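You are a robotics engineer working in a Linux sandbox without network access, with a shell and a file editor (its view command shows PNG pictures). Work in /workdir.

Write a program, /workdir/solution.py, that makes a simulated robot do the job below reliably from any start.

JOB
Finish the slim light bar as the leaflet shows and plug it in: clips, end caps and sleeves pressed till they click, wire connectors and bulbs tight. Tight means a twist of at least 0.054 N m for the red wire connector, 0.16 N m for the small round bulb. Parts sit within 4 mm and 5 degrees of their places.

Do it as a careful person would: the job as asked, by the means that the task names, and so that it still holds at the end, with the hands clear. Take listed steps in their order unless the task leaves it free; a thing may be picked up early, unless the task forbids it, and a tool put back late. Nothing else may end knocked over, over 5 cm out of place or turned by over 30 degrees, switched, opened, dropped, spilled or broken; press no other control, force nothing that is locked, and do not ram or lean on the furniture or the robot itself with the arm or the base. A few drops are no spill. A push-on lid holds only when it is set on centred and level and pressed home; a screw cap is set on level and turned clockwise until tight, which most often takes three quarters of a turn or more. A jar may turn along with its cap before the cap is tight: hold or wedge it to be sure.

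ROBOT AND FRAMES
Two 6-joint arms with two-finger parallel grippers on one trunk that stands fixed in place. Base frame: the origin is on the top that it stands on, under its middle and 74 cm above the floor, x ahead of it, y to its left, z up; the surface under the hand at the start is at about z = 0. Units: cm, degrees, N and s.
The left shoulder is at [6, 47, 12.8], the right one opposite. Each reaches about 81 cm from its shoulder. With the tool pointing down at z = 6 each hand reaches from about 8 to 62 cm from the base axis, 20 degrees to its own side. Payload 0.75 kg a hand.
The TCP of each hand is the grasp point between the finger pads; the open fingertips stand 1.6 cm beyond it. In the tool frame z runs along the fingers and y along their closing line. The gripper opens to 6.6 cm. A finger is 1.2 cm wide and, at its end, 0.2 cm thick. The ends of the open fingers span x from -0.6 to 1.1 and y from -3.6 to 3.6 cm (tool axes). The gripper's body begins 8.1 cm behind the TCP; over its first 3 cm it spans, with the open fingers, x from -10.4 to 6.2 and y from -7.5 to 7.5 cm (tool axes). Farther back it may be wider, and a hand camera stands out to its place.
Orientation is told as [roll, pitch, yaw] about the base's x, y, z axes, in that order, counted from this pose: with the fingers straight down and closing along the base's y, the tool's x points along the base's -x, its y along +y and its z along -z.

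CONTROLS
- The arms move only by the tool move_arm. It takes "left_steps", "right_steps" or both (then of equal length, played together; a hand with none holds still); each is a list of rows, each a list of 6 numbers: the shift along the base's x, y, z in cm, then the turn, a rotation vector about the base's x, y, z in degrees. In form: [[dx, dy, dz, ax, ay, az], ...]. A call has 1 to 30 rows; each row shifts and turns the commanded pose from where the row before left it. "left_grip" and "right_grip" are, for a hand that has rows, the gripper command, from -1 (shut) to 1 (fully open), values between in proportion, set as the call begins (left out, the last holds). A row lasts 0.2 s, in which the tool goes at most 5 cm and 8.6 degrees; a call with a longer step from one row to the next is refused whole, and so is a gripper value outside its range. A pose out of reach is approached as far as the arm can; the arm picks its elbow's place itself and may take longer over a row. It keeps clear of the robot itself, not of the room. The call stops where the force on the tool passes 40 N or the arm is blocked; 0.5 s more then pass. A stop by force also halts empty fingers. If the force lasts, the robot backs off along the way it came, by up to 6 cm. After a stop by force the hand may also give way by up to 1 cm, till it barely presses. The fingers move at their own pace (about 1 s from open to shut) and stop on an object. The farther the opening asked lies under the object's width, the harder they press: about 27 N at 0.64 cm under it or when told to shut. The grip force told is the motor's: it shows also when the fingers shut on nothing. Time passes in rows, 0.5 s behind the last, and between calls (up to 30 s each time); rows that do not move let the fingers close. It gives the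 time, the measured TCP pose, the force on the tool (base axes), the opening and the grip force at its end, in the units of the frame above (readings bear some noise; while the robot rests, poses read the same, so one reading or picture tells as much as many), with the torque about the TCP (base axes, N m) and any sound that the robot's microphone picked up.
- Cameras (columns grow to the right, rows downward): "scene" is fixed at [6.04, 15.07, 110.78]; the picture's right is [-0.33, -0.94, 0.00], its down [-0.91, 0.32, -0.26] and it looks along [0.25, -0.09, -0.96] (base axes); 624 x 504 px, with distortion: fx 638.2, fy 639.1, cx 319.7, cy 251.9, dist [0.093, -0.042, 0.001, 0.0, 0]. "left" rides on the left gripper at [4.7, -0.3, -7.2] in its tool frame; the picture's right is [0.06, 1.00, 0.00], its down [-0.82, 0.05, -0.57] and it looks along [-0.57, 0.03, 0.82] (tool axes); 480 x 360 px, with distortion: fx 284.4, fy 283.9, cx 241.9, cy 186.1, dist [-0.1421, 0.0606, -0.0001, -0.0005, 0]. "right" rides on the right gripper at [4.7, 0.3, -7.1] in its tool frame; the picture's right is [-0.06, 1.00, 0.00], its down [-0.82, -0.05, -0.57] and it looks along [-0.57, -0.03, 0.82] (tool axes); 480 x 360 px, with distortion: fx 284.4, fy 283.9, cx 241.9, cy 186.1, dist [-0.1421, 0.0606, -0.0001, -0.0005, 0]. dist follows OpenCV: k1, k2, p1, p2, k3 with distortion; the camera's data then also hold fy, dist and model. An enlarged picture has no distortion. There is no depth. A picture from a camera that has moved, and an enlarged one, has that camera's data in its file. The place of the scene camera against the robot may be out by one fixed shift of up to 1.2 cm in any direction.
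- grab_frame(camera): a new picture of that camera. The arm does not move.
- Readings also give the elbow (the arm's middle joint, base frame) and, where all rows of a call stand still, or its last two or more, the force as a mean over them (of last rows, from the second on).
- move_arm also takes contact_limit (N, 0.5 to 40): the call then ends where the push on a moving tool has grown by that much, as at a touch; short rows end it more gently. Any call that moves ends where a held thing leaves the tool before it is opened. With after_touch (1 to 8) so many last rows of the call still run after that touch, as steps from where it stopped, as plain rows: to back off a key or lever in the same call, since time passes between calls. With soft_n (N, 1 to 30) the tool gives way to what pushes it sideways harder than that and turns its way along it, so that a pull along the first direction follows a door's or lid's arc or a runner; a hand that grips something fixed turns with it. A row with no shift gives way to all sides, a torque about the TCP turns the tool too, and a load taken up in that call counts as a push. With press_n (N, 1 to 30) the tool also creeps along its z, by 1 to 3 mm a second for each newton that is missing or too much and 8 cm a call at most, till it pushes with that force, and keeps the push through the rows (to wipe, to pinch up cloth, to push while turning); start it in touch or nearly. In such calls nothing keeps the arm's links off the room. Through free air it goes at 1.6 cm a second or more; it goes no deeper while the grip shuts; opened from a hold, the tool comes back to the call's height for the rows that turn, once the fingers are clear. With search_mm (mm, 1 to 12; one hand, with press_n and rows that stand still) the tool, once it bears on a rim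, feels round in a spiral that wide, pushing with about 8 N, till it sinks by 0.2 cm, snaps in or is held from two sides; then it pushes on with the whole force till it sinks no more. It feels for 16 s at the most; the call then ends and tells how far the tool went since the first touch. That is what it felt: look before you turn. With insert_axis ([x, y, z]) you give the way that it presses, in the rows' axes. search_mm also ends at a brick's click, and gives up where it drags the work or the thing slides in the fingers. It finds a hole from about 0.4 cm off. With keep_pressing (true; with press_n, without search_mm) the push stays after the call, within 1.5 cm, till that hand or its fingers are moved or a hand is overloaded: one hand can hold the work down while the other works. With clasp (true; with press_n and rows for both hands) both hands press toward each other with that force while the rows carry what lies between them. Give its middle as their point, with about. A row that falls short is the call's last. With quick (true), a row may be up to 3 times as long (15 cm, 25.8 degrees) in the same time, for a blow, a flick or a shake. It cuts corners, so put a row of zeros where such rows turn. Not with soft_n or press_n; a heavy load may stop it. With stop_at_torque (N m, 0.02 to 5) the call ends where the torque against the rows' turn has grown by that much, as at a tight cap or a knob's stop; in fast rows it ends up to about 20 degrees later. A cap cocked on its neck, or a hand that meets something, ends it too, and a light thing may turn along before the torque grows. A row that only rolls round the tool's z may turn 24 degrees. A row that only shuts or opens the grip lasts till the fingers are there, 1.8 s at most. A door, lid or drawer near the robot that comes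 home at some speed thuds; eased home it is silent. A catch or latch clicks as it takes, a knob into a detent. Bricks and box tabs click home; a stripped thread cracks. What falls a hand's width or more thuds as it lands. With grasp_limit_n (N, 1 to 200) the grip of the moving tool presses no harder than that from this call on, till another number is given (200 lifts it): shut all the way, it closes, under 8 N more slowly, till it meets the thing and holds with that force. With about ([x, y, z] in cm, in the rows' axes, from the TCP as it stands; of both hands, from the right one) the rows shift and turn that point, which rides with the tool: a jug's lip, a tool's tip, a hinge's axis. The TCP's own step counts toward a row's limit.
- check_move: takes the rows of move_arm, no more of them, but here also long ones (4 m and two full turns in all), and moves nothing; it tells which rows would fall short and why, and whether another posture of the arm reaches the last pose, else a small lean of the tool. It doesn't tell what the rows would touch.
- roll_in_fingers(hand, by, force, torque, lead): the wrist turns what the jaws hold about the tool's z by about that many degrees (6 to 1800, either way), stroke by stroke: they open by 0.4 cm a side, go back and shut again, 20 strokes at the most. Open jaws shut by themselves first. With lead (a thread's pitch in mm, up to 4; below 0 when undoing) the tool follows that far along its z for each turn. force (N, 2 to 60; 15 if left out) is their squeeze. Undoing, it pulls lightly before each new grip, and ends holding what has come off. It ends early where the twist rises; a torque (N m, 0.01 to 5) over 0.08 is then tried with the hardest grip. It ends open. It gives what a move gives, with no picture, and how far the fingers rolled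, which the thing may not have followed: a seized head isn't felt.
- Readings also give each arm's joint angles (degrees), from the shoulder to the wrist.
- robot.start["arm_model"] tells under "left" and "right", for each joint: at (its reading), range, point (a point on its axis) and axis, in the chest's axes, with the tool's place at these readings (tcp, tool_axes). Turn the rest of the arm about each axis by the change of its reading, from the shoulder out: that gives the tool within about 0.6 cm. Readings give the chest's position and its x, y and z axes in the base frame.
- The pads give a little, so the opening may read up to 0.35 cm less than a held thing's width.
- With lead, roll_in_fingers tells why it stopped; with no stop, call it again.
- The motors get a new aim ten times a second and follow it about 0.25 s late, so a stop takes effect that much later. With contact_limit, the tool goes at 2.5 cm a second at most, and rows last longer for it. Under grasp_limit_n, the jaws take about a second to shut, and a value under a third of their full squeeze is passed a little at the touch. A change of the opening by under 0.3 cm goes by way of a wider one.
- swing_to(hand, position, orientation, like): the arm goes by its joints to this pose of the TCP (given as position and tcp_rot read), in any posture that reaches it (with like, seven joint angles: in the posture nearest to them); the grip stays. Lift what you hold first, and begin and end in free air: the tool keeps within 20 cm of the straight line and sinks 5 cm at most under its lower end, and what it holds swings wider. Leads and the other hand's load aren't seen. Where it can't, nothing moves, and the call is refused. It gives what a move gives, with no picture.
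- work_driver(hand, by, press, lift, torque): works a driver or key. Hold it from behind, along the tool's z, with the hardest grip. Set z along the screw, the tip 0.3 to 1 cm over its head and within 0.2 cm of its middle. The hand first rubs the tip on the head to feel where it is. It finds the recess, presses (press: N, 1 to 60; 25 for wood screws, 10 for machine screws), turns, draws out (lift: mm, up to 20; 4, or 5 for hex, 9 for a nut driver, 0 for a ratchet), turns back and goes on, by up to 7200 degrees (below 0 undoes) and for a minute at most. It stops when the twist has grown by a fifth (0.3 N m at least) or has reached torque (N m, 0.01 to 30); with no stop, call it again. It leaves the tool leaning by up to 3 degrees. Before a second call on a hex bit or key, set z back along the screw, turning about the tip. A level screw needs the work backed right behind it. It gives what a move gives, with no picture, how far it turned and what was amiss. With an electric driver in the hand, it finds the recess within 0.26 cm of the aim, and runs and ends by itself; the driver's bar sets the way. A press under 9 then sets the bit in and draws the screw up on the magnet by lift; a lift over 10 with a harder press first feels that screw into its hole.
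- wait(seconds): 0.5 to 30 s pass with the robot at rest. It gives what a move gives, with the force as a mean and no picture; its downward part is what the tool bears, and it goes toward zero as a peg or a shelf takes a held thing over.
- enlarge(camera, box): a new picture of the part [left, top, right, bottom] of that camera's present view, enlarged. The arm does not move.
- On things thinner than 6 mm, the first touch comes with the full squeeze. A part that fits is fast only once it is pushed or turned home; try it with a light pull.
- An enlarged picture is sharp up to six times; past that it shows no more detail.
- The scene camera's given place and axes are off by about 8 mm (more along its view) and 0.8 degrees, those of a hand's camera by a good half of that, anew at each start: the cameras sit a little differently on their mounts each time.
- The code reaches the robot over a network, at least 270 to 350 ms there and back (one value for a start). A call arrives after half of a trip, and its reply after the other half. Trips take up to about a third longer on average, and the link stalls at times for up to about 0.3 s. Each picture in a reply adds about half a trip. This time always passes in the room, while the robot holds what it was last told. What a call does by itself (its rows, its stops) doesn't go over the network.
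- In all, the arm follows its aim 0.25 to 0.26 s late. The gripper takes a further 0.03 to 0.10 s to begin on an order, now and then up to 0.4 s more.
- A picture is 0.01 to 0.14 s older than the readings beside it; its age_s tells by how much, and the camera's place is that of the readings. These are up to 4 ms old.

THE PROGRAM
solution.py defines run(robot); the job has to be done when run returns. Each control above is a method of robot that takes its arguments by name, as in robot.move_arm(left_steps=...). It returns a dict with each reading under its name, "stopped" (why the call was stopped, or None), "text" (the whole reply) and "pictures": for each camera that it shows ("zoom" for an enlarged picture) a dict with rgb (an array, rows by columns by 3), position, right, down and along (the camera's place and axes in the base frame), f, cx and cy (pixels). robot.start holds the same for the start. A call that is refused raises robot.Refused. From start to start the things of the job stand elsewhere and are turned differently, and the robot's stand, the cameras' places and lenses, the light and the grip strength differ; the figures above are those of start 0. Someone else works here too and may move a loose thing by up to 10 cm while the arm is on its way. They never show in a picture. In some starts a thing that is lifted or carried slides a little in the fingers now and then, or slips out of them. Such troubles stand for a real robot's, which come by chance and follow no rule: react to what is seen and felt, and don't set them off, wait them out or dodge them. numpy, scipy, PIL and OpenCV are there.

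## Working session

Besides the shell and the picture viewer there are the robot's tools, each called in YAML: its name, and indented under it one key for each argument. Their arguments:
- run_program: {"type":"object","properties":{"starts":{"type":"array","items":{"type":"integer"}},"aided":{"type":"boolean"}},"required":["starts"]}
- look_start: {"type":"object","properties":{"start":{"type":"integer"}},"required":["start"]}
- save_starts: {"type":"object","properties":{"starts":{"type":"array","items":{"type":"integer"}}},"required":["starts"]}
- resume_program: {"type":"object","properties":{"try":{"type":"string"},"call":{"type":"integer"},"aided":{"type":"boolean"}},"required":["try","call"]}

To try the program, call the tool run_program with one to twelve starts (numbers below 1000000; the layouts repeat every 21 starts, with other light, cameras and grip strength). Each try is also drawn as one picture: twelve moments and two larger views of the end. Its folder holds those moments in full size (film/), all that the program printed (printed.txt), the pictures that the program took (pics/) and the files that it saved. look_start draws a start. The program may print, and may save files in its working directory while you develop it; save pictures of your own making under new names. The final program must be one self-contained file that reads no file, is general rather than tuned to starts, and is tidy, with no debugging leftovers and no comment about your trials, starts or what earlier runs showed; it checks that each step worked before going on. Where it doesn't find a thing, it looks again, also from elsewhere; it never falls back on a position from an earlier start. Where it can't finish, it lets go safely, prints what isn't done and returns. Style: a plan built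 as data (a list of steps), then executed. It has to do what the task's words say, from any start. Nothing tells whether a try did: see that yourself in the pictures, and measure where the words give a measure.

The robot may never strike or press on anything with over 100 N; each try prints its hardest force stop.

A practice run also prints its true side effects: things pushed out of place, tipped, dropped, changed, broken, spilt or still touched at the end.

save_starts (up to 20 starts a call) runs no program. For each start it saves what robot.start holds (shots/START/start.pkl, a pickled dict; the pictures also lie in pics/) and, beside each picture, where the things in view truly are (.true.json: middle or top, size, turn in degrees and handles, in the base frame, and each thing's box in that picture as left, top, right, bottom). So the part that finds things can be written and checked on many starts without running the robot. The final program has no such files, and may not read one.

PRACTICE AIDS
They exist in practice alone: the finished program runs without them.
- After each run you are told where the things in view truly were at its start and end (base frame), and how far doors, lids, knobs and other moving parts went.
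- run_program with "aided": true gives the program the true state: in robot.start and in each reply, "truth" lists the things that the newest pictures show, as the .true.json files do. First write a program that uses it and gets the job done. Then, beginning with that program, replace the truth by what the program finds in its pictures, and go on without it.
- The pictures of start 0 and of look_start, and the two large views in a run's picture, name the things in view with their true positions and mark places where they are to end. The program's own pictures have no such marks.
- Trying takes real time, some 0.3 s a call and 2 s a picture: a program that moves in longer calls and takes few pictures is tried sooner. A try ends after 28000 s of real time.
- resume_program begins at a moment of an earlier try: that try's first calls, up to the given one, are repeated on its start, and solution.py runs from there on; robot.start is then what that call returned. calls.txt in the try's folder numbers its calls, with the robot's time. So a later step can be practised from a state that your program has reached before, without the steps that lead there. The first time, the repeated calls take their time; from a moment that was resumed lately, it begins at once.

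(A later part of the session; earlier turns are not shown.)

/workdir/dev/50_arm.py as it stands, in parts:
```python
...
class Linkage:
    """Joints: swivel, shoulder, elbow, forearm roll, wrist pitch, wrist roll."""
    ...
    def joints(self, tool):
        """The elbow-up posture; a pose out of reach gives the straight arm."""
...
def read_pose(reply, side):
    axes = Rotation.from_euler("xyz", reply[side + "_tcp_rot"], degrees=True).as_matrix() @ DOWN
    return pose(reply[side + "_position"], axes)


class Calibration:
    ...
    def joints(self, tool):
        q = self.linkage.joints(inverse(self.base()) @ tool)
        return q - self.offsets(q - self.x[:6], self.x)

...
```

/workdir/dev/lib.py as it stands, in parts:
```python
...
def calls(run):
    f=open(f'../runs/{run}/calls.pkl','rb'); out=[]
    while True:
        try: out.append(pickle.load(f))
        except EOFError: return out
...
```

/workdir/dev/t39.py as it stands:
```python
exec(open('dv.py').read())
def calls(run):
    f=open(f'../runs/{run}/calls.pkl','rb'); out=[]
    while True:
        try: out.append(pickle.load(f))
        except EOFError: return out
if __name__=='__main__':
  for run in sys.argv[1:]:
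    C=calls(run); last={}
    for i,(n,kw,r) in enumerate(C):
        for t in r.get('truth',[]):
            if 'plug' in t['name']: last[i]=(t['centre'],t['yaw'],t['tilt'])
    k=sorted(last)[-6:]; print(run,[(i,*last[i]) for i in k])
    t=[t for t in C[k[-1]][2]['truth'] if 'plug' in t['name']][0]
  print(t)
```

run_program:
  starts: [26,27,29,31]
  aided: true

```text
start 26: the program ran to its end; ended at 1601 s after 722 calls; force stops 0; side effects: none; picture: runs/047_start26/film.png
truly, at the start (base frame, cm): brass cover middle [19.0, -1.0, 2.5], turned -102.0 degrees; yellow cord clip middle [26.5, 27.5, 1.9], turned 99.0 degrees; red wire connector middle [16.2, 27.5, 1.2], turned 57.0 degrees; black end cap middle [37.8, 32.9, 2.7], turned 125.0 degrees; yellow cord clip middle [35.5, 27.6, 1.9], turned 25.0 degrees; red wire connector middle [49.2, 41.2, 1.2], turned 81.0 degrees; black end cap middle [53.4, -37.4, 2.3], turned 132.0 degrees; brass sleeve middle [45.8, -6.9, 2.0], turned -90.0 degrees; small round bulb middle [67.7, 23.2, 4.0], turned -109.0 degrees; brass sleeve middle [47.9, -15.3, 2.0], turned 8.0 degrees; small round bulb middle [52.5, 25.7, 4.0], turned 0.0 degrees; brass sleeve middle [45.8, -23.5, 2.0], turned -90.0 degrees; small round bulb middle [45.8, 9.0, 4.9], turned -90.0 degrees; brass sleeve middle [46.0, -30.2, 2.0], turned -11.0 degrees; small round bulb middle [45.8, 0.7, 4.9], turned -90.0 degrees; light bar plug middle [23.6, -32.9, 1.7], turned 180.0 degrees
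truly, at the end (base frame, cm): brass cover middle [35.8, -1.5, 3.9], turned -90.0 degrees; black end cap middle [35.8, 22.7, 4.1], turned 89.0 degrees; black end cap middle [35.8, -25.6, 4.1], turned -90.0 degrees; brass sleeve middle [35.8, -18.7, 6.9], turned -83.0 degrees; small round bulb middle [35.8, 15.8, 9.4], turned -140.0 degrees; brass sleeve middle [35.8, 15.8, 6.9], turned -53.0 degrees; small round bulb middle [35.8, 4.3, 9.4], turned -60.0 degrees; brass sleeve middle [35.8, -7.2, 6.9], turned -61.0 degrees; small round bulb middle [35.8, -7.2, 9.4], turned -105.0 degrees; brass sleeve middle [35.8, 4.3, 6.9], turned 19.0 degrees; small round bulb middle [35.8, -18.7, 9.4], turned -90.0 degrees; light bar plug middle [36.2, -33.2, 6.0], turned 91.0 degrees; light bar cord middle [34.7, -33.4, 7.1]; yellow t-shirt middle [30.0, -57.8, 3.5], its own corners (two of the hem, then the upper outer ends) [[27.4, -53.6, 0.1], [31.1, -57.6, 0.1], [27.3, -69.1, 0.1], [26.4, -60.8, 0.1]], the middle of its top edge [27.9, -61.0, 5.8], 16% lying open; white link lead middle [24.8, -82.5, 0.3]; blue link lead middle [34.8, -80.0, 0.2]
The light bar is assembled and plugged in.

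start 27: the program ran to its end; ended at 1928 s after 863 calls; force stops 0; side effects: none; picture: runs/047_start27/film.png
truly, at the start (base frame, cm): brass cover middle [25.8, -1.5, 2.7], turned -90.0 degrees; red wire connector middle [15.5, 31.2, 1.2], turned 38.0 degrees; black end cap middle [30.0, 37.5, 0.8], turned -62.0 degrees; yellow cord clip middle [30.3, 26.0, 1.9], turned -90.0 degrees; red wire connector middle [37.4, 35.8, 1.2], turned 163.0 degrees; black end cap middle [48.3, -40.9, 2.7], turned 176.0 degrees; brass sleeve middle [50.0, -9.4, 2.0], turned 176.0 degrees; small round bulb middle [53.1, 34.3, 4.0], turned 142.0 degrees; brass sleeve middle [47.6, -17.3, 2.0], turned -79.0 degrees; small round bulb middle [49.2, 17.7, 4.9], turned 52.0 degrees; brass sleeve middle [46.9, -24.5, 2.0], turned 11.0 degrees; small round bulb middle [45.8, 9.0, 4.9], turned -90.0 degrees; brass sleeve middle [46.6, -33.2, 2.0], turned 106.0 degrees; small round bulb middle [45.8, 0.7, 4.9], turned -90.0 degrees; light bar plug middle [23.6, -32.9, 1.7], turned 180.0 degrees; light bar kit board middle [36.3, -3.5, 1.2], turned -90.0 degrees
truly, at the end (base frame, cm): brass cover middle [35.7, -1.6, 3.9], turned -90.0 degrees; black end cap middle [35.7, -25.6, 4.1], turned -90.0 degrees; black end cap middle [35.7, 22.7, 4.1], turned -90.0 degrees; brass sleeve middle [35.7, -18.7, 6.9], turned 175.0 degrees; small round bulb middle [35.7, -7.2, 9.4], turned 97.0 degrees; brass sleeve middle [35.7, -7.2, 6.9], turned -48.0 degrees; small round bulb middle [35.7, 4.3, 9.4], turned 22.0 degrees; brass sleeve middle [35.7, 4.3, 6.9], turned 42.0 degrees; small round bulb middle [35.7, 15.8, 9.4], turned -105.0 degrees; brass sleeve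 middle [35.7, 15.8, 6.9], turned -167.0 degrees; small round bulb middle [35.7, -18.7, 9.4], turned -90.0 degrees; light bar plug middle [36.1, -33.3, 6.0], turned -90.0 degrees; yellow t-shirt middle [30.0, -57.8, 3.5], its own corners (two of the hem, then the upper outer ends) [[27.3, -53.6, 0.1], [31.0, -57.6, 0.1], [27.3, -69.1, 0.1], [26.4, -60.8, 0.1]], the middle of its top edge [27.9, -61.0, 5.8], 16% lying open; light bar cord middle [35.3, -30.8, 6.2]; white link lead middle [24.8, -82.5, 0.3]; blue link lead middle [34.8, -80.0, 0.2]
The light bar is assembled and plugged in.

start 29: the program ran to its end; ended at 1666 s after 750 calls; force stops 0; side effects: none; picture: runs/047_start29/film.png
truly, at the start (base frame, cm): brass cover middle [14.3, 7.4, 1.8], turned 90.0 degrees; yellow cord clip middle [24.6, 36.3, 1.0], turned 172.0 degrees; red wire connector middle [19.4, 34.7, 1.2], turned -44.0 degrees; black end cap middle [60.1, 29.7, 1.8], turned 41.0 degrees; yellow cord clip middle [33.6, 28.0, 1.9], turned -176.0 degrees; red wire connector middle [60.9, 35.0, 1.2], turned 115.0 degrees; black end cap middle [53.8, -32.6, 2.3], turned -87.0 degrees; brass sleeve middle [46.8, -7.5, 2.0], turned -59.0 degrees; small round bulb middle [25.1, 17.6, 4.9], turned -32.0 degrees; brass sleeve middle [45.8, -15.2, 2.0], turned -90.0 degrees; small round bulb middle [45.8, 17.3, 4.9], turned -90.0 degrees; brass sleeve middle [45.8, -23.5, 2.0], turned -90.0 degrees; small round bulb middle [45.8, 9.0, 4.9], turned -90.0 degrees; brass sleeve middle [45.8, -31.8, 2.0], turned -90.0 degrees; small round bulb middle [45.8, 0.7, 4.9], turned -90.0 degrees; light bar plug middle [23.6, -32.9, 1.7], turned 180.0 degrees
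truly, at the end (base frame, cm): brass cover middle [35.7, -1.6, 3.9], turned 90.0 degrees; black end cap middle [35.8, 22.7, 4.1], turned -91.0 degrees; black end cap middle [35.8, -25.6, 4.1], turned -90.0 degrees; brass sleeve middle [35.8, -18.7, 6.9], turned -89.0 degrees; small round bulb middle [35.8, -7.2, 9.4], turned -32.0 degrees; brass sleeve middle [35.8, -7.2, 6.9], turned -75.0 degrees; small round bulb middle [35.8, 4.3, 9.4], turned -105.0 degrees; brass sleeve middle [35.8, 15.8, 6.9], turned -136.0 degrees; small round bulb middle [35.8, 15.8, 9.4], turned -104.0 degrees; brass sleeve middle [35.8, 4.3, 6.9], turned -42.0 degrees; small round bulb middle [35.8, -18.7, 9.4], turned -90.0 degrees; light bar plug middle [36.2, -33.3, 6.0], turned 90.0 degrees; light bar cord middle [34.7, -33.4, 7.1]; yellow t-shirt middle [30.0, -57.8, 3.5], its own corners (two of the hem, then the upper outer ends) [[27.3, -53.6, 0.1], [31.0, -57.6, 0.1], [27.3, -69.1, 0.1], [26.4, -60.8, 0.1]], the middle of its top edge [27.9, -61.0, 5.8], 16% lying open; blue link lead middle [34.8, -80.0, 0.2]
The light bar is assembled and plugged in.

start 31: the program ran to its end; ended at 1635 s after 717 calls; force stops 0; side effects: none; picture: runs/047_start31/film.png
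truly, at the start (base frame, cm): brass cover middle [25.8, 3.5, 2.7], turned -90.0 degrees; yellow cord clip middle [17.8, 35.4, 1.0], turned -4.0 degrees; red wire connector middle [11.3, 16.5, 1.2], turned -177.0 degrees; black end cap middle [47.6, 39.1, 2.7], turned -117.0 degrees; yellow cord clip middle [30.3, 31.0, 1.9], turned -90.0 degrees; red wire connector middle [41.4, 28.1, 2.1], turned 78.0 degrees; black end cap middle [48.4, -38.5, 2.3], turned 47.0 degrees; brass sleeve middle [45.8, -1.9, 2.0], turned -90.0 degrees; small round bulb middle [50.6, 32.4, 4.9], turned -65.0 degrees; brass sleeve middle [45.8, -10.2, 2.0], turned -90.0 degrees; small round bulb middle [36.2, 37.7, 4.9], turned -63.0 degrees; brass sleeve middle [45.8, -18.5, 2.0], turned -90.0 degrees; small round bulb middle [26.5, 37.0, 4.9], turned -92.0 degrees; brass sleeve middle [45.8, -26.8, 2.0], turned -90.0 degrees; small round bulb middle [45.8, 5.7, 4.9], turned -90.0 degrees; light bar plug middle [23.6, -27.9, 1.7], turned 180.0 degrees
truly, at the end (base frame, cm): brass cover middle [35.7, 3.6, 3.9], turned -90.0 degrees; black end cap middle [35.7, 27.7, 4.1], turned 90.0 degrees; black end cap middle [35.8, -20.6, 4.1], turned 90.0 degrees; brass sleeve middle [35.8, -13.7, 6.9], turned -111.0 degrees; small round bulb middle [35.7, 20.8, 10.1], turned 83.0 degrees; brass sleeve middle [35.7, 20.8, 6.9], turned -121.0 degrees; small round bulb middle [35.7, -2.2, 9.4], turned -123.0 degrees; brass sleeve middle [35.7, -2.2, 6.9], turned -60.0 degrees; small round bulb middle [35.7, 9.3, 9.4], turned -122.0 degrees; brass sleeve middle [35.7, 9.3, 6.9], turned -60.0 degrees; small round bulb middle [35.8, -13.7, 9.4], turned -105.0 degrees; light bar plug middle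 [23.6, -27.9, 1.7], turned -180.0 degrees; yellow t-shirt middle [30.0, -52.8, 3.5], its own corners (two of the hem, then the upper outer ends) [[27.4, -48.6, 0.1], [31.1, -52.6, 0.1], [27.3, -64.1, 0.1], [26.4, -55.8, 0.1]], the middle of its top edge [27.9, -56.0, 5.8], 16% lying open; light bar cord middle [29.2, -29.4, 1.6]; white link lead middle [24.8, -77.5, 0.3]; blue link lead middle [34.8, -75.0, 0.2]
Stopped: the arm did not get where it was sent
Not done: the bulb at 17 cm along the bar.
Not done: the plug at -32 cm along the bar.
```

```bash
cd /workdir/runs; for r in 047*; do echo == $r; grep -E "TROUBLE|seek|END|stopped|press on|latches|thud|draw|short" $r/log.txt | cut -c1-150; grep -E "STEP" $r/log.txt | awk '{printf "%s:%s ", $3 $4, $NF}'; echo; done; python3 ../dev/t39.py 047_start26 047_start27 047_start29 2>&1 | tail
```

```text
== 047_start26
421 946s TROUBLE the sleeve is not where it was
429 963s seek there [ 9.91 -6.24  2.04] 0.013924616654987591
429 963s seek near [(array([  9.5 , -11.23,   2.01]), np.float64(0.78))]
722 1601s END real 1692
STEP0:172 STEP1:252 STEP2:332 STEP3:435 STEP4:590 STEP5:653 STEP6:714 STEP7:767 STEP8:880 STEP9:958 STEP10:1024 STEP10:1033 STEP11:1098 STEP12:1217 STEP13:1330 STEP14:1451 STEP15:1566 
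== 047_start27
311 749s    short [ -4.37   5.99  -2.34   0.59  -2.95 -94.21]
311 749s TROUBLE the arm did not get where it was sent
341 823s seek all [(array([-21.09,   3.58,   1.8 ]), np.float64(0.42)), (array([ -9.06, -24.13,   2.78]), np.float64(0.32)), (array([32.24, 58.35,  1.
519 1204s TROUBLE the sleeve does not stay latched
863 1928s END real 2003
STEP0:155 STEP1:226 STEP2:315 STEP3:417 STEP4:570 STEP5:673 STEP5:789 STEP6:915 STEP7:964 STEP8:1082 STEP9:1152 STEP9:1265 STEP10:1326 STEP11:1390 STEP12:1504 STEP13:1629 STEP14:1751 STEP15:1860 
== 047_start29
35 121s seek there [ 10.   -13.72   1.99] 0.7986130871581619
389 894s TROUBLE the sleeve does not stay latched
750 1666s END real 1733
STEP0:170 STEP1:225 STEP2:307 STEP3:414 STEP4:556 STEP5:628 STEP6:686 STEP7:741 STEP8:861 STEP8:964 STEP9:1018 STEP10:1073 STEP11:1123 STEP12:1251 STEP13:1371 STEP14:1495 STEP15:1601 
== 047_start31
657 1504s TROUBLE the bulb did not go home
671 1533s TROUBLE the bulb is not where it was
679 1551s seek there [14.93 29.22  5.47] 0.1694830796040092
679 1551s seek near [(array([17.51, 31.47,  2.45]), np.float64(0.55))]
712 1625s    short [ 17.95  29.9  -33.24 -38.16  43.51 102.47]
712 1625s TROUBLE the arm did not get where it was sent
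714 1627s    short [ 17.89  29.11 -33.9  -38.59  43.71 102.27]
714 1627s TROUBLE the arm did not get where it was sent
715 1628s    short [ 17.81  28.91 -33.81 -38.78  43.69 102.35]
715 1628s TROUBLE the arm did not get where it was sent
716 1630s    short [ 17.81  28.92 -33.86 -38.9   43.75 102.02]
716 1630s TROUBLE the arm did not get where it was sent
717 1635s END real 1667
STEP0:140 STEP1:202 STEP2:297 STEP3:407 STEP4:529 STEP5:598 STEP6:658 STEP7:760 STEP8:886 STEP9:955 STEP10:1008 STEP11:1058 STEP12:1161 STEP13:1295 STEP14:1407 STEP14:1572 STEP14:1577 STEP14:1661 STEP14:1663 STEP14:1664 
Traceback (most recent call last):
  File "/workdir/runs/../dev/t39.py", line 1, in <module>
    exec(open('dv.py').read())
         ~~~~^^^^^^^^^
FileNotFoundError: [Errno 2] No such file or directory: 'dv.py'
```

```bash
cd /workdir/dev; python3 t39.py 047_start26 047_start27 047_start29 | cut -c1-200 | tail -12; a=$(grep "STEP 14" ../runs/047_start31/log.txt | head -1| cut -d' ' -f1); awk -v a=$a '$1>=a' ../runs/047_start31/log.txt | grep -v -E "  bar |follow" | cut -c1-175 | awk '!/feel 0/ || n++%3==0'
```

```text
047_start26 [(717, [36.2, -33.2, 6.0], 91.0, 1), (718, [36.2, -33.2, 6.0], 91.0, 1), (719, [36.2, -33.2, 6.0], 91.0, 0), (720, [36.2, -33.2, 6.0], 91.0, 0), (721, [36.2, -33.2, 6.0], 91.0, 0), (722, [
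047_start27 [(858, [36.1, -33.3, 6.0], -90.0, 1), (859, [36.1, -33.3, 6.0], -90.0, 0), (860, [36.1, -33.3, 6.0], -90.0, 0), (861, [36.1, -33.3, 6.0], -90.0, 0), (862, [36.1, -33.3, 6.0], -90.0, 0), (8
047_start29 [(745, [36.2, -33.3, 6.0], 90.0, 1), (746, [36.2, -33.3, 6.0], 90.0, 1), (747, [36.2, -33.3, 6.0], 90.0, 1), (748, [36.2, -33.3, 6.0], 90.0, 1), (749, [36.2, -33.3, 6.0], 90.0, 1), (750, [
{'name': 'light bar plug', 'centre': [36.2, -33.3, 6.0], 'size': [2.3, 1.5, 5.0], 'yaw': 90.0, 'tilt': 1, 'foot_top_z': [3.5, 8.5]}
      cover [-9.96  0.01  2.69] 0.91 true-est [-0.04 -0.01  0.01] yaw -90.0/-0.1 tilt 0.0/0.2
      bulb [14.93 29.02  5.3 ] 0.77 true-est [-0.2  -0.19  0.21] yaw -65.0/-0.3 tilt 0.0/8.5
      bulb [10.04  2.15  5.47] 0.76 true-est [-0.04  0.05  0.05] yaw -90.0/-0.0 tilt 0.0/0.0
      bulb [ 0.32 34.2   5.47] 0.72 true-est [0.08 0.   0.06] yaw -63.0/0.0 tilt 0.0/0.0
      bulb [-9.31 33.44  5.47] 0.63 true-est [0.01 0.06 0.05] yaw -92.0/0.0 tilt 0.0/0.1
      sleeve [  9.98 -13.74   2.  ] 0.84 true-est [ 0.02  0.04 -0.  ] yaw -90.0/-0.0 tilt 0.0/0.1
      sleeve [  9.94 -22.     2.01] 0.82 true-est [ 0.06  0.   -0.01] yaw -90.0/0.0 tilt 0.0/0.0
      sleeve [  9.93 -30.31   2.01] 0.82 true-est [ 0.07  0.01 -0.01] yaw -90.0/-0.0 tilt 0.0/0.1
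      sleeve [10.   -5.41  1.98] 0.79 true-est [0.   0.01 0.02] yaw -90.0/-0.0 tilt 0.0/0.1
      plug [-12.23 -31.87   1.76] 0.62 true-est [ 0.05  0.01 -0.06] yaw 180.0/-136.4 tilt 90.0/89.9
      end cap [ 12.67 -42.07   1.9 ] 0.66 true-est [-0.07  0.06  0.45] yaw 47.0/138.4 tilt 12.0/11.9
      end cap [11.78 35.62  2.68] 0.66 true-est [ 0.01 -0.02  0.07] yaw -117.0/153.2 tilt 0.0/1.1
      clip [-17.91  31.88   1.06] 0.71 true-est [-0.09  0.02  0.04] yaw -4.0/89.8 tilt 0.0/0.0
      clip [-5.44 27.48  1.97] 0.57 true-est [-0.06  0.02  0.03] yaw -90.0/-0.4 tilt 0.0/0.1
      connector [-24.39  12.95   1.07] 0.75 true-est [-0.11  0.05  0.  ] yaw -177.0/-0.0 tilt 0.0/0.0
      connector [ 5.58 24.6   1.99] 0.73 true-est [-30.08 -11.6   -0.92] yaw -177.0/-0.0 tilt 0.0/0.0
594 1391s    gauge 0.84/35/1.1 [ 0.    0.01 -0.75 -0.14  0.13 -0.  ] true-est [-0.01  0.04  0.01] yaw -122.0/-0.0 tilt 0.0/0.2
594 1391s checkpoint 14 call 594
594 1391s STEP 14 bulb [ 0.   17.25  6.2 ] try 0 real 1407
594 1391s route bulb [14.93 29.02  5.3 ] L0(0)
596 1398s    sight 0.66 [-0.03 -0.01  0.06 -0.03 -0.2  -0.  ] true-est [-0.15 -0.18  0.16] yaw -65.0/45.0 tilt 0.0/8.6
598 1401s    sight 0.67 [-0.01 -0.    0.04 -0.01 -0.07 -0.  ] true-est [-0.14 -0.18  0.12] yaw -65.0/45.0 tilt 0.0/8.7
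601 1410s    gripped 4.94 32.8 [ 0.02  0.15  0.01  0.05  0.04 -0.04]
603 1412s    feel narrow 0.74 wide 0.74 [ 0.01 -0.   -0.07  0.    0.   -0.02]
603 1412s    feel 0.74/37/0.5 [ 0.02 -0.   -0.06  0.    0.13 -0.  ] true-est [-0.08 -0.14  0.01] yaw -66.0/44.8 tilt 1.0/8.7
603 1412s poise 0.0 [  0.    17.25   6.2    0.     0.   -45.  ]
609 1425s    feel 0.74/38/0.0 [ 0.   -0.   -0.    0.    0.01 -0.  ] true-est [-0.19  0.13  0.08] yaw -155.0/-45.0 tilt 9.0/0.1
609 1425s poised [-0.01  0.02  1.87 -0.04  0.08  0.02] [-40.37  10.53  94.26  -1.11  76.99   4.08]
610 1428s push 0 [ 0.04 -0.07  1.56 -0.25 -0.14  0.  ] [-3.7  2.1 -2.3] False
611 1428s felt [ 0.07 -0.08  1.55 -0.2  -0.11  0.03]
612 1432s push 0 [ 0.24 -0.2   1.46 -0.49 -0.54  0.11] [ 0.7 -0.7  2.6] False
613 1432s felt [ 0.22 -0.22  1.46 -0.56 -0.61  0.  ]
614 1435s push 0 [ 0.27 -0.25  1.44 -0.7  -0.76 -0.  ] [ 4.8 -4.8  4.4] False
615 1435s    feel 0.79/40/0.1 [-0.01  0.   -0.   -0.   -0.    0.  ] true-est [-0.21  0.17  0.12] yaw -155.0/-45.0 tilt 11.0/1.0
615 1435s felt [ 0.26 -0.26  1.44 -0.66 -0.79  0.01]
616 1438s push 3 [ 0.25 -0.24  1.44 -0.66 -0.79  0.01] [ 7.  -5.   8.4] False
617 1438s felt [ 0.25 -0.26  1.44 -0.61 -0.79  0.05]
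618 1442s push 6 [ 0.24 -0.25  1.45 -0.61 -0.79  0.05] [ 7.  -5.4  7.1] False
619 1442s felt [ 0.26 -0.27  1.44 -0.62 -0.78  0.1 ]
621 1445s    feel 0.75/38/0.0 [ 0.  0.  0. -0. -0.  0.] true-est [-0.2   0.16  0.12] yaw -155.0/-44.9 tilt 13.0/0.1
621 1445s poise 0.0 [  0.    17.25   6.2    0.     0.   -45.  ]
627 1454s    feel 0.76/39/0.0 [ 0.   -0.   -0.    0.    0.01 -0.  ] true-est [-0.16  0.13 -0.  ] yaw -155.0/-45.0 tilt 13.0/0.2
627 1454s poised [-0.05  0.03  2.06  0.17  0.11  0.04] [-40.41  10.52  94.01  -1.    77.44   3.91]
628 1458s push 0 [-0.04  0.02  1.59  0.03 -0.03  0.02] [ 2.6 -2.3  1. ] False
629 1458s felt [ 0.02 -0.01  1.57  0.08 -0.01  0.1 ]
630 1461s push 0 [ 0.32 -0.27  1.5  -0.69 -0.8   0.07] [ 6.7 -6.   5.4] False
631 1461s felt [ 0.3  -0.3   1.5  -0.66 -0.75  0.07]
632 1465s push 0 [ 0.26 -0.28  1.5  -0.66 -0.75  0.06] [ 8.7 -7.5  7.6] False
633 1465s    feel 0.78/40/0.0 [ 0.  0. -0. -0.  0.  0.] true-est [-0.31  0.26  0.07] yaw -154.0/-45.0 tilt 16.0/1.1
633 1465s felt [ 0.26 -0.26  1.49 -0.71 -0.81  0.02]
634 1468s push 3 [ 0.23 -0.23  1.49 -0.71 -0.81  0.01] [ 4.1 -4.3  6.5] False
635 1468s felt [ 0.26 -0.25  1.48 -0.72 -0.83  0.01]
636 1472s push 6 [ 0.24 -0.23  1.48 -0.72 -0.83  0.01] [ 5.1 -4.5  5.2] False
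637 1472s felt [ 0.24 -0.24  1.46 -0.72 -0.82  0.01]
639 1475s    feel 0.72/37/0.0 [-0. -0. -0.  0.  0. -0.] true-est [-0.27  0.26  0.06] yaw -154.0/-45.0 tilt 17.0/0.3
639 1475s poise 0.0 [  0.    17.25   6.2    0.     0.   -45.  ]
645 1484s    feel 0.75/38/0.0 [-0.   -0.    0.    0.   -0.01 -0.  ] true-est [-0.31  0.25  0.01] yaw -154.0/-44.9 tilt 17.0/0.2
645 1484s poised [-0.09  0.01  2.14  0.16 -0.    0.08] [-40.48  10.2   94.31  -0.91  77.25   3.92]
646 1488s push 0 [-0.05  0.01  1.61  0.08 -0.07  0.15] [ 1.1 -0.8 -1.4] False
647 1488s felt [-0.04 -0.03  1.63  0.12 -0.08  0.1 ]
648 1491s push 0 [ 0.26 -0.28  1.5  -0.58 -0.79  0.07] [ 7.5 -7.9  5.2] False
649 1491s felt [ 0.28 -0.27  1.49 -0.67 -0.83  0.02]
650 1494s push 0 [ 0.26 -0.25  1.49 -0.67 -0.83  0.02] [ 6.1 -5.6  6.5] False
651 1494s    feel 0.77/39/0.0 [ 0.  0.  0. -0. -0.  0.] true-est [-0.42  0.32  0.1 ] yaw -154.0/-45.1 tilt 20.0/1.2
651 1494s felt [ 0.28 -0.22  1.46 -0.78 -0.88 -0.06]
652 1498s push 3 [ 0.28 -0.23  1.45 -0.85 -0.95 -0.06] [ 6.8 -6.1  6.5] False
653 1498s felt [ 0.28 -0.21  1.44 -0.91 -0.98 -0.13]
654 1501s push 6 [ 0.26 -0.21  1.45 -0.91 -0.98 -0.13] [-1.4  2.2  0.6] False
655 1501s felt [ 0.25 -0.17  1.41 -0.79 -0.87 -0.11]
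657 1504s    feel 0.71/38/0.1 [ 0.01 -0.   -0.    0.05  0.11  0.  ] true-est [-0.33  0.31  0.08] yaw -154.0/-45.1 tilt 21.0/0.4
657 1504s TROUBLE the bulb did not go home
658 1506s poise 0.4 [15.35 29.51  0.88  3.62 -8.13 44.93]
664 1519s    feel 0.71/39/0.2 [-0.02 -0.    0.01  0.07 -0.27  0.02] true-est [-0.29 -0.33  0.03] yaw -65.0/44.9 tilt 12.0/8.9
665 1522s    put down [ 0.04  0.03  0.1  -0.02 -0.29  0.17] true-est [-0.36 -0.31  0.02] yaw -65.0/45.2 tilt 12.0/8.9
669 1530s STEP 14 bulb [ 0.   17.25  6.2 ] try 1 real 1572
669 1530s route bulb [14.9  29.05  5.39] L0(0)
671 1533s    sight 0.18 [ 0.23  0.25  0.25 -1.72  5.29  0.  ] true-est [ 1.34  1.72 -2.56] yaw -58.0/29.9 tilt 84.0/4.7
671 1533s TROUBLE the bulb is not where it was
673 1537s STEP 14 bulb [ 0.   17.25  6.2 ] try 2 real 1577
679 1551s seek there [14.93 29.22  5.47] 0.1694830796040092
679 1551s seek near [(array([17.51, 31.47,  2.45]), np.float64(0.55))]
679 1551s route bulb [17.51 31.47  2.45] L55u(10)
682 1564s    sight 0.73 [-0.11 -0.03 -0.16  1.11 -1.59 -0.03] true-est [0.02 0.13 0.16] yaw -58.0/-145.2 tilt 84.0/80.7
684 1568s    sight 0.74 [-0.06  0.01  0.05 -0.3   0.54 -0.27] true-est [0.06 0.13 0.15] yaw -58.0/-145.1 tilt 84.0/81.3
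687 1577s    gripped 4.98 32.8 [-0.06 -0.03 -0.06 -0.02  0.14  0.05]
689 1579s    feel narrow 0.76 wide 0.76 [ 0.04 -0.    0.    0.03  0.11 -0.04]
689 1579s poise 2.1 [ 0.   17.25  6.2   0.    0.   15.  ]
694 1594s    feel 0.95/48/0.0 [ 0. -0.  0.  0.  0. -0.] true-est [ 0.01  0.04 -0.01] yaw 83.0/15.3 tilt 2.0/1.0
696 1597s poised [-0.05  0.01  1.95 -0.07  0.45 -0.14] [-24.72  36.45  70.39 -36.96 117.77 -43.72]
697 1600s push 0 [-0.09 -0.    1.45 -0.12  0.22 -0.21] [ 4.7 -2.6 -0.9] False
698 1600s felt [-0.1   0.01  1.46 -0.12  0.29 -0.24]
699 1604s push 0 [-0.17 -0.02  0.96 -0.15  0.38 -0.06] [-0.7 -0.3 -2.5] False
700 1604s    feel 0.94/48/0.0 [ 0.  0. -0. -0.  0.  0.] true-est [0.05 0.05 0.  ] yaw 83.0/15.0 tilt 3.0/0.4
700 1604s felt [-0.18 -0.01  0.95 -0.13  0.41 -0.02]
701 1607s push 0 [-0.18 -0.04  0.44 -0.31  0.46 -0.19] [-0.2  0.2 -1.7] False
702 1607s felt [-0.16 -0.04  0.44 -0.33  0.45 -0.21]
703 1610s push 0 [-0.06 -0.01  0.04 -0.08  0.31  0.35] [-9.1  3.5 -4.4] False
704 1610s felt [-0.05  0.02  0.02 -0.04  0.36  0.34]
705 1613s push 0 [-0.03 -0.01  0.03 -0.06  0.25  0.12] [ 4.8 -0.7 -0.3] False
706 1613s    feel 0.92/47/0.0 [-0.  0. -0. -0.  0.  0.] true-est [-0.08  0.05  0.03] yaw 83.0/15.1 tilt 0.0/0.3
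706 1613s felt [-0.04 -0.01  0.02 -0.08  0.26  0.13]
707 1616s push 3 [-0.08 -0.01  0.01 -0.1   0.36  0.23] [12.3 -4.4  1.4] False
708 1616s felt [-0.07 -0.01  0.02 -0.13  0.36  0.22]
712 1625s    short [ 17.95  29.9  -33.24 -38.16  43.51 102.47]
712 1625s TROUBLE the arm did not get where it was sent
712 1625s STEP 14 bulb [ 0.   17.25  6.2 ] try 3 real 1661
714 1627s    short [ 17.89  29.11 -33.9  -38.59  43.71 102.27]
714 1627s TROUBLE the arm did not get where it was sent
714 1627s STEP 14 bulb [ 0.   17.25  6.2 ] try 4 real 1663
715 1628s    short [ 17.81  28.91 -33.81 -38.78  43.69 102.35]
715 1628s TROUBLE the arm did not get where it was sent
715 1628s STEP 14 bulb [ 0.   17.25  6.2 ] try 5 real 1664
716 1630s    short [ 17.81  28.92 -33.86 -38.9   43.75 102.02]
716 1630s TROUBLE the arm did not get where it was sent
717 1635s END real 1667
```

```bash
cd /workdir/dev; cat > t53.py <<'E'
exec(open('lib.py').read())
run=sys.argv[1]; C=calls(run); st=C[0][2]
for i in range(int(sys.argv[2]),int(sys.argv[3])+1):
    n,kw,r=C[i]
    if n!='move_arm': print(i,n); continue
    side='left' if 'left_steps' in kw else 'right'; rows=np.array(kw[side+'_steps']); L=Linkage(st['arm_model'][side],np.array(st['chest position']))
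    print(i,side,len(rows),rows.sum(0),{k:v for k,v in kw.items() if 'steps' not in k},'t',r['t'],r[side+'_position'],r[side+'_tcp_rot'],r[side+'_joint angles'],L.joints(read_pose(r,side)),r[side+'_force'],r[side+'_finger_gap'],{k:v for k,v in r.items() if not k.startswith(('left_','right_','chest')) and k not in('truth','t') and v})
E
python3 t53.py 047_start31 707 717 | cut -c1-420; echo; python3 t53.py 047_start27 306 314 | cut -c1-420;  awk '$1>=290 && $1<=345' ../runs/047_start27/log.txt | grep -v -E "  bar |follow" | cut -c1-175
```

```text
707 left 6 [ 0.    0.    0.    0.01 -0.01 -0.02] {} t 1616.0 [36.36, 21.23, 11.92] [0.6, 57.0, 15.8] [24.7, 37.5, 0.0, 72.3, 36.3, 114.9, 42.0] [-24.71  37.43  72.38 -36.3  114.94 -42.01] [12.3, -4.4, 1.4] 4.98 {"left joints allow a turn about the tool's z of": [210.0, -130.0]}
708 grab_frame
709 left 1 [0. 0. 0. 0. 0. 0.] {'left_grip': 0.872727272727273} t 1619.5 [36.36, 21.23, 11.94] [0.4, 57.0, 15.6] [24.7, 37.5, 0.0, 72.3, 36.3, 115.0, 41.9] [-24.7   37.4   72.39 -36.33 114.94 -41.91] [-3.9, 1.6, -0.3] 6.17 {"left joints allow a turn about the tool's z of": [210.0, -130.0]}
710 left 7 [ 3.06  0.98  2.53 -0.25  0.09 -0.17] {} t 1621.8 [39.46, 22.13, 14.29] [-0.2, 57.1, 14.9] [22.4, 41.6, 0.0, 60.3, 37.5, 122.7, 45.0] [-22.43  41.43  60.44 -37.45 122.65 -45.  ] [-2.5, 0.4, -2.7] 6.17 {"left joints allow a turn about the tool's z of": [220.0, -130.0]}
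711 left 30 [ -3.54  -0.73   0.55  61.16 -40.09  79.15] {'left_grip': 0.8666666666666669} t 1623.4 [39.39, 22.16, 16.92] [-1.1, 56.7, 14.0] [22.4, 39.9, 0.0, 58.1, 38.9, 125.4, 47.3] [-22.44  39.83  58.02 -38.91 125.43 -47.38] [3.1, -0.3, -6.4] 6.17 {'left hand out of reach, approached as far as the arm can': 'row 3 (row 3: joint 5 at its end (1 is at the shoulder); short by 1.6 cm and 0.0 degrees)', "left joints all
712 left 2 [-0.03 -0.1   0.87 -0.86 -0.85 -0.29] {'left_grip': 0.8666666666666669} t 1624.7 [39.27, 22.12, 17.72] [-2.6, 55.9, 12.9] [22.4, 38.8, 0.0, 58.0, 39.2, 125.4, 47.4] [-22.45  38.62  58.22 -39.15 125.25 -47.41] [1.6, -0.5, -4.9] 6.17 {"left joints allow a turn about the tool's z of": [220.0, -120.0]}
713 left 30 [ -3.14  -0.76  -3.83  61.82 -36.72  80.63] {'left_grip': 0.8666666666666669} t 1626.0 [39.27, 22.08, 17.87] [-2.9, 55.8, 12.7] [22.4, 38.6, 0.0, 58.0, 39.3, 125.4, 47.4] [-22.46  38.5   58.1  -39.29 125.27 -47.5 ] [4.0, -1.5, -5.9] 6.17 {'left hand out of reach, approached as far as the arm can': 'row 2 (row 2: joint 5 at its end (1 is at the shoulder); short by 1.6 cm and 0.0 degrees)', "left joints all
714 left 1 [-0.03 -0.11  0.87 -0.86 -0.85 -0.31] {'left_grip': 0.8666666666666669} t 1627.1 [39.26, 22.0, 18.59] [-4.1, 55.1, 11.7] [22.5, 37.9, 0.0, 57.5, 39.5, 125.5, 47.6] [-22.51  37.83  57.56 -39.58 125.45 -47.72] [-0.1, 0.4, -7.5] 6.17 {"left joints allow a turn about the tool's z of": [220.0, -120.0]}
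715 left 28 [ -3.08  -0.76  -4.2   61.12 -35.73  81.13] {'left_grip': 0.8666666666666669} t 1628.5 [39.18, 21.93, 18.73] [-4.6, 55.1, 11.2] [22.6, 37.8, 0.0, 57.5, 39.8, 125.5, 47.6] [-22.58  37.63  57.64 -39.77 125.43 -47.64] [12.8, -5.5, 0.0] 6.17 {'left hand out of reach, approached as far as the arm can': 'row 2 (row 2: joint 5 at its end (1 is at the shoulder); short by 2.3 cm and 0.0 degrees)', "left joints all
716 left 28 [ -3.    -0.75  -3.71  60.86 -36.74  81.25] {'left_grip': 0.8666666666666669} t 1629.9 [39.17, 21.91, 18.77] [-4.3, 55.2, 11.6] [22.6, 37.8, 0.0, 57.5, 39.9, 125.5, 47.9] [-22.59  37.65  57.59 -39.89 125.49 -47.97] [5.1, -2.8, -4.9] 6.17 {'left hand out of reach, approached as far as the arm can': 'row 2 (row 2: joint 5 at its end (1 is at the shoulder); short by 1.9 cm and 0.0 degrees)', "left joints all
717 left 21 [-19.39  22.63   2.54  12.69 -50.62  -8.  ] {} t 1635.0 [19.34, 44.47, 23.22] [-0.4, 2.3, 0.7] [9.5, -41.4, 0.0, 123.9, 0.9, 99.8, 10.3] [ -9.56 -41.55 123.96  -0.82  99.78 -10.4 ] [2.8, 1.7, 3.0] 6.17 {"left joints allow a turn about the tool's z of": [180.0, -160.0]}

306 right 25 [-3.4  43.35 -4.86  0.56  0.74 90.93] {'right_grip': 1.0} t 733.2 [15.82, -2.63, 17.97] [-2.2, 3.4, 89.9] [78.8, 21.3, 0.0, 70.0, -2.9, 91.7, -11.2] [ 78.77  21.22  70.06  -2.82  91.62 -11.2 ] [-0.3, -1.7, -1.9] 6.55 {"right joints allow a turn about the tool's z of": [180.0, -160.0]}
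307 grab_frame
308 right 18 [ 2.99  1.81  0.13 -2.62  2.99 59.77] {'right_grip': 1.0} t 738.5 [18.75, -0.78, 17.97] [2.1, 3.7, 149.9] [75.8, 27.2, 0.0, 60.7, -3.1, 95.1, -74.2] [ 75.83  27.11  60.7   -2.99  95.22 -74.19] [-0.3, 6.7, 1.7] 6.55 {"right joints allow a turn about the tool's z of": [250.0, -100.0]}
309 grab_frame
310 right 30 [ -6.48 -12.14  21.98   3.69  -1.44 -91.49] {'right_grip': 1.0} t 742.5 [16.2, -10.65, 36.02] [2.8, 3.5, 148.7] [75.6, 14.9, 0.0, 43.5, -3.1, 125.3, -74.7] [ 75.68  14.78  43.71  -3.09 125.17 -74.64] [-1.9, -6.0, -11.0] 6.55 {'right hand out of reach, approached as far as the arm can': 'row 11 (row 11: joint 5 at its end (1 is at the shoulder); short by 1.2 cm and 1.0 degrees)', "right joints allow a tur
311 right 28 [ -0.06  13.91 -21.94   1.58  -2.04 -58.39] {'right_grip': 1.0} t 749.0 [16.07, 2.54, 13.92] [-1.6, 3.9, 89.9] [79.4, 34.2, 0.0, 56.7, -2.3, 92.7, -10.6] [ 79.42  34.09  56.71  -2.28  92.74 -10.57] [-0.8, -4.4, -3.2] 6.55 {"right joints allow a turn about the tool's z of": [180.0, -160.0]}
312 right 1 [0. 0. 0. 0. 0. 0.] {'right_grip': 1.0} t 750.0 [16.06, 2.55, 13.94] [-1.6, 3.8, 89.9] [79.4, 34.2, 0.0, 56.7, -2.3, 92.7, -10.6] [ 79.43  34.02  56.78  -2.27  92.64 -10.56] [-0.9, -3.6, -2.9] 6.55 {"right joints allow a turn about the tool's z of": [180.0, -160.0]}
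313 right 7 [ 0.   -0.1   3.65 -0.38  0.12 -0.44] {} t 752.2 [16.01, 2.53, 17.48] [-1.3, 4.4, 89.5] [79.4, 35.2, 0.0, 48.0, -2.1, 100.9, -10.5] [ 79.4   35.11  48.14  -2.09 100.84 -10.47] [1.1, 6.1, 1.4] 6.55 {"right joints allow a turn about the tool's z of": [180.0, -160.0]}
314 right 25 [  3.15 -48.48   4.87  -0.42  -1.29 -90.18] {} t 758.1 [19.01, -45.97, 23.67] [-3.3, 2.4, -0.8] [8.9, -41.9, 0.0, 123.3, -2.9, 101.6, 9.1] [  8.9  -42.06 123.39  -2.91 101.58   9.12] [-2.8, 1.2, -1.0] 6.55 {"right joints allow a turn about the tool's z of": [160.0, -180.0]}
290 686s    gripped 5.68 21.2 [-0.02 -0.03  0.1  -0.21  0.03 -0.21]
292 688s    feel narrow 0.83 wide 0.87 [ 0.05 -0.01  0.46  0.12  4.26 -0.08]
292 688s    feel 0.83/161/2.1 [ 0.25  0.01  0.13  0.03  4.17 -0.13] true-est [0.05 0.17 0.28] yaw -83.0/179.6 tilt 90.0/86.1
292 688s poise 1.2 [-21.13   3.28   0.     0.     0.     0.  ]
296 706s    feel 0.86/94/0.6 [-0.01  0.02  0.03 -0.08  0.27 -0.48] true-est [0.05 0.19 0.26] yaw -90.0/-0.0 tilt 4.0/0.6
298 709s    feel 0.87/95/0.2 [-0.01  0.01  0.01 -0.18 -0.02 -0.13] true-est [-0.02  0.18  0.31] yaw -91.0/-0.5 tilt 5.0/0.3
300 712s    feel 0.87/95/0.2 [-0.    0.01  0.   -0.16 -0.   -0.09] true-est [0.05 0.13 0.27] yaw -91.0/-0.6 tilt 4.0/0.2
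301 716s    put down [ 0.05  0.04 -0.22 -0.08 -0.01  0.26] true-est [-0.02  0.17  0.32] yaw -90.0/0.3 tilt 4.0/0.1
311 749s    short [ -4.37   5.99  -2.34   0.59  -2.95 -94.21]
311 749s TROUBLE the arm did not get where it was sent
313 752s STEP 5 end cap [  0.   -24.15   2.33] try 1 real 789
341 823s seek all [(array([-21.09,   3.58,   1.8 ]), np.float64(0.42)), (array([ -9.06, -24.13,   2.78]), np.float64(0.32)), (array([32.24, 58.35,  1.85]), np.float64(0.14)), 
341 823s route end cap [-21.09   3.58   1.8 ] R0(1)
343 851s    sight 0.78 [-0.02 -0.04 -0.02 -0.26 -0.07 -0.79] true-est [ 0.02 -0.05  0.07] yaw -90.0/0.2 tilt 0.0/0.3
345 854s    sight 0.71 [ 0.04  0.03 -0.05 -0.03  0.03  0.11] true-est [-0.02 -0.08  0.11] yaw -90.0/0.3 tilt 0.0/0.4
```

```bash
cd /workdir/dev; cat > t54.py <<'E'
exec(open('lib.py').read())
import collections
for run in sys.argv[1:]:
    C=calls(run)
    for i,(n,kw,r) in enumerate(C[1:],1):
        for k,v in r.items():
            if k.startswith(('left ','right ')) and 'joints allow' not in k and v: print(run,i,len(kw.get('left_steps') or kw.get('right_steps') or []),k[:28],str(v)[:170])
E
python3 t54.py 047_start26 047_start27 047_start29 047_start31 041_start1 041_start16 041_start7 046_start4; grep -n -B3 -A12 "does not stay" ../runs/047_start2[79]/log.txt | grep -v -E "  bar |follow" | cut -d- -f2- | cut -c1-150 | head -5; for r in 27 29; do n=$(grep "does not stay" ../runs/047_start$r/log.txt | cut -d' ' -f1); awk -v a=$((n-24)) -v b=$((n+3)) '$1>=a && $1<=b' ../runs/047_start$r/log.txt | grep -v -E "  bar |follow|feel " | cut -c1-160; done
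```

```text
047_start27 310 30 right hand out of reach, app row 11 (row 11: joint 5 at its end (1 is at the shoulder); short by 1.2 cm and 1.0 degrees)
047_start31 711 30 left hand out of reach, appr row 3 (row 3: joint 5 at its end (1 is at the shoulder); short by 1.6 cm and 0.0 degrees)
047_start31 713 30 left hand out of reach, appr row 2 (row 2: joint 5 at its end (1 is at the shoulder); short by 1.6 cm and 0.0 degrees)
047_start31 715 28 left hand out of reach, appr row 2 (row 2: joint 5 at its end (1 is at the shoulder); short by 2.3 cm and 0.0 degrees)
047_start31 716 28 left hand out of reach, appr row 2 (row 2: joint 5 at its end (1 is at the shoulder); short by 1.9 cm and 0.0 degrees)
041_start16 67 30 left hand out of reach, appr row 23 (row 23: joint 5 at its end (1 is at the shoulder); short by 0.4 cm and 3.0 degrees)
041_start7 918 30 right hand out of reach, app row 30 (row 30: the arm would meet the robot's body; short by 1.0 cm and 0.0 degrees)
760-518 1203s       >> move_arm {'heard': 'snap'}
761-518 1203s confirm 18 [-0.01 -0.02 -0.41 -0.21  0.19  0.07] 4.87 True true-est [0.   0.07 0.51] yaw -49.0/60.1 tilt 0.0/0.3
762-519 1204s       >> move_arm {'heard': 'pop'}
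../runs/047_start27/log.txt:763:519 1204s TROUBLE the sleeve does not stay latched
764-520 1206s poise 0.0 [ 11.78 -15.85   0.93  -0.11  -0.04  30.  ]
495 1162s poised [ 0.01 -0.01  2.46 -0.04  0.08 -0.12] [53.43 32.24 67.21 -3.09 83.4  -6.62]
496 1166s push 0 [ 0.09  0.07  1.99  0.13 -0.04  0.03] [ 6.9 10.4  2.2] False
497 1166s felt [ 0.08  0.06  2.01  0.09 -0.    0.04]
498 1169s push 0 [ 0.01 -0.04  1.61 -0.13  0.02 -0.08] [-8.  -9.9 -5.5] False
499 1169s felt [ 0.01 -0.07  1.61 -0.06 -0.05 -0.02]
500 1172s push 0 [-0.    0.05  1.23  0.07 -0.02 -0.06] [-0.9 -0.1 -1.8] False
501 1172s felt [-0.01  0.05  1.23  0.01 -0.04 -0.09]
502 1175s push 0 [ 0.06  0.06  0.83  0.01 -0.05 -0.12] [6.1 9.6 2. ] False
503 1175s felt [-0.    0.04  0.81 -0.26  0.11 -0.2 ]
504 1178s push 0 [-0.01  0.    0.55  0.1   0.09  0.15] [1.  1.4 0.6] False
505 1178s felt [ 0.06  0.04  0.53  0.13 -0.01  0.2 ]
506 1182s push 0 [ 0.08  0.05  0.17 -0.01 -0.04  0.08] [6.2 8.4 2.2] False
507 1182s felt [ 0.06  0.04  0.16  0.05 -0.05  0.11]
508 1185s push 0 [ 0.06  0.04  0.13  0.13 -0.11  0.1 ] [5.  6.2 1.1] False
509 1185s felt [ 0.04  0.03  0.14  0.08 -0.09  0.09]
510 1188s       >> move_arm {'heard': 'snap'}
510 1188s push 4 [-0.01 -0.01 -0.   -0.09  0.01  0.09] [ 5.9  6.1 -0.4] True
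512 1191s confirm 9 [-0.01  0.   -0.45 -0.13  0.16 -0.24] 4.87 True true-est [0.   0.04 0.56] yaw -49.0/59.8 tilt 0.0/0.2
513 1193s       >> move_arm {'heard': 'pop'}
515 1197s       >> move_arm {'heard': 'snap'}
515 1197s confirm 14 [-0.02 -0.04 -0.44 -0.3   0.26 -0.13] 4.88 True true-est [0.02 0.09 0.54] yaw -49.0/59.9 tilt 0.0/0.4
516 1199s       >> move_arm {'heard': 'pop'}
518 1203s       >> move_arm {'heard': 'snap'}
518 1203s confirm 18 [-0.01 -0.02 -0.41 -0.21  0.19  0.07] 4.87 True true-est [0.   0.07 0.51] yaw -49.0/60.1 tilt 0.0/0.3
519 1204s       >> move_arm {'heard': 'pop'}
519 1204s TROUBLE the sleeve does not stay latched
520 1206s poise 0.0 [ 11.78 -15.85   0.93  -0.11  -0.04  30.  ]
365 847s poise 6.9 [ 0.    5.75  5.7   0.    0.   60.  ]
371 860s poised [-0.03 -0.03  2.81  0.14 -0.11 -0.13] [59.24 45.65 43.    1.04 81.15 -0.32]
372 863s push 0 [ 0.02  0.04  2.7   0.36 -0.12 -0.11] [-10.8 -17.4  -5.2] False
373 863s felt [ 0.04  0.05  2.61  0.27 -0.12 -0.11]
374 866s push 0 [ 0.02  0.05  2.5   0.18 -0.07 -0.01] [2.  3.4 1.2] False
375 866s felt [-0.    0.11  2.48  0.4  -0.02 -0.03]
376 870s push 4 [-0.13 -0.08  1.36 -0.74  0.42  0.04] [-5.8 -8.7 -6.3] False
377 870s felt [-0.12 -0.16  1.4  -0.61  0.42  0.01]
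378 873s push 4 [-0.03 -0.05  0.14 -0.48  0.23 -0.09] [-3.6 -7.2 -7.1] False
379 873s felt [-0.04 -0.03  0.18 -0.78  0.19 -0.06]
380 876s       >> move_arm {'heard': 'snap'}
380 876s push 4 [ 0.02  0.03  0.11 -0.02  0.09  0.  ] [ 8.9 14.8  8.6] True
382 880s confirm 9 [ 0.01  0.05 -0.25 -0.02  0.09 -0.19] 4.84 True true-est [-0.01  0.    0.36] yaw -43.0/59.8 tilt 0.0/0.1
383 881s       >> move_arm {'heard': 'pop'}
384 883s       >> move_arm {'heard': 'snap'}
385 886s       >> move_arm {'heard': 'pop'}
385 886s confirm 14 [-0.01 -0.03 -0.06 -0.11  0.14  0.  ] 4.84 False true-est [0.01 0.08 0.27] yaw -43.0/60.0 tilt 0.0/0.2
388 892s confirm 18 [-0.01 -0.01 -0.24 -0.3   0.02  0.07] 4.85 False true-est [0.   0.06 0.45] yaw -42.0/60.1 tilt 0.0/0.3
389 894s TROUBLE the sleeve does not stay latched
390 896s poise 0.1 [  9.97 -30.31   0.91   0.01   0.08  15.  ]
```

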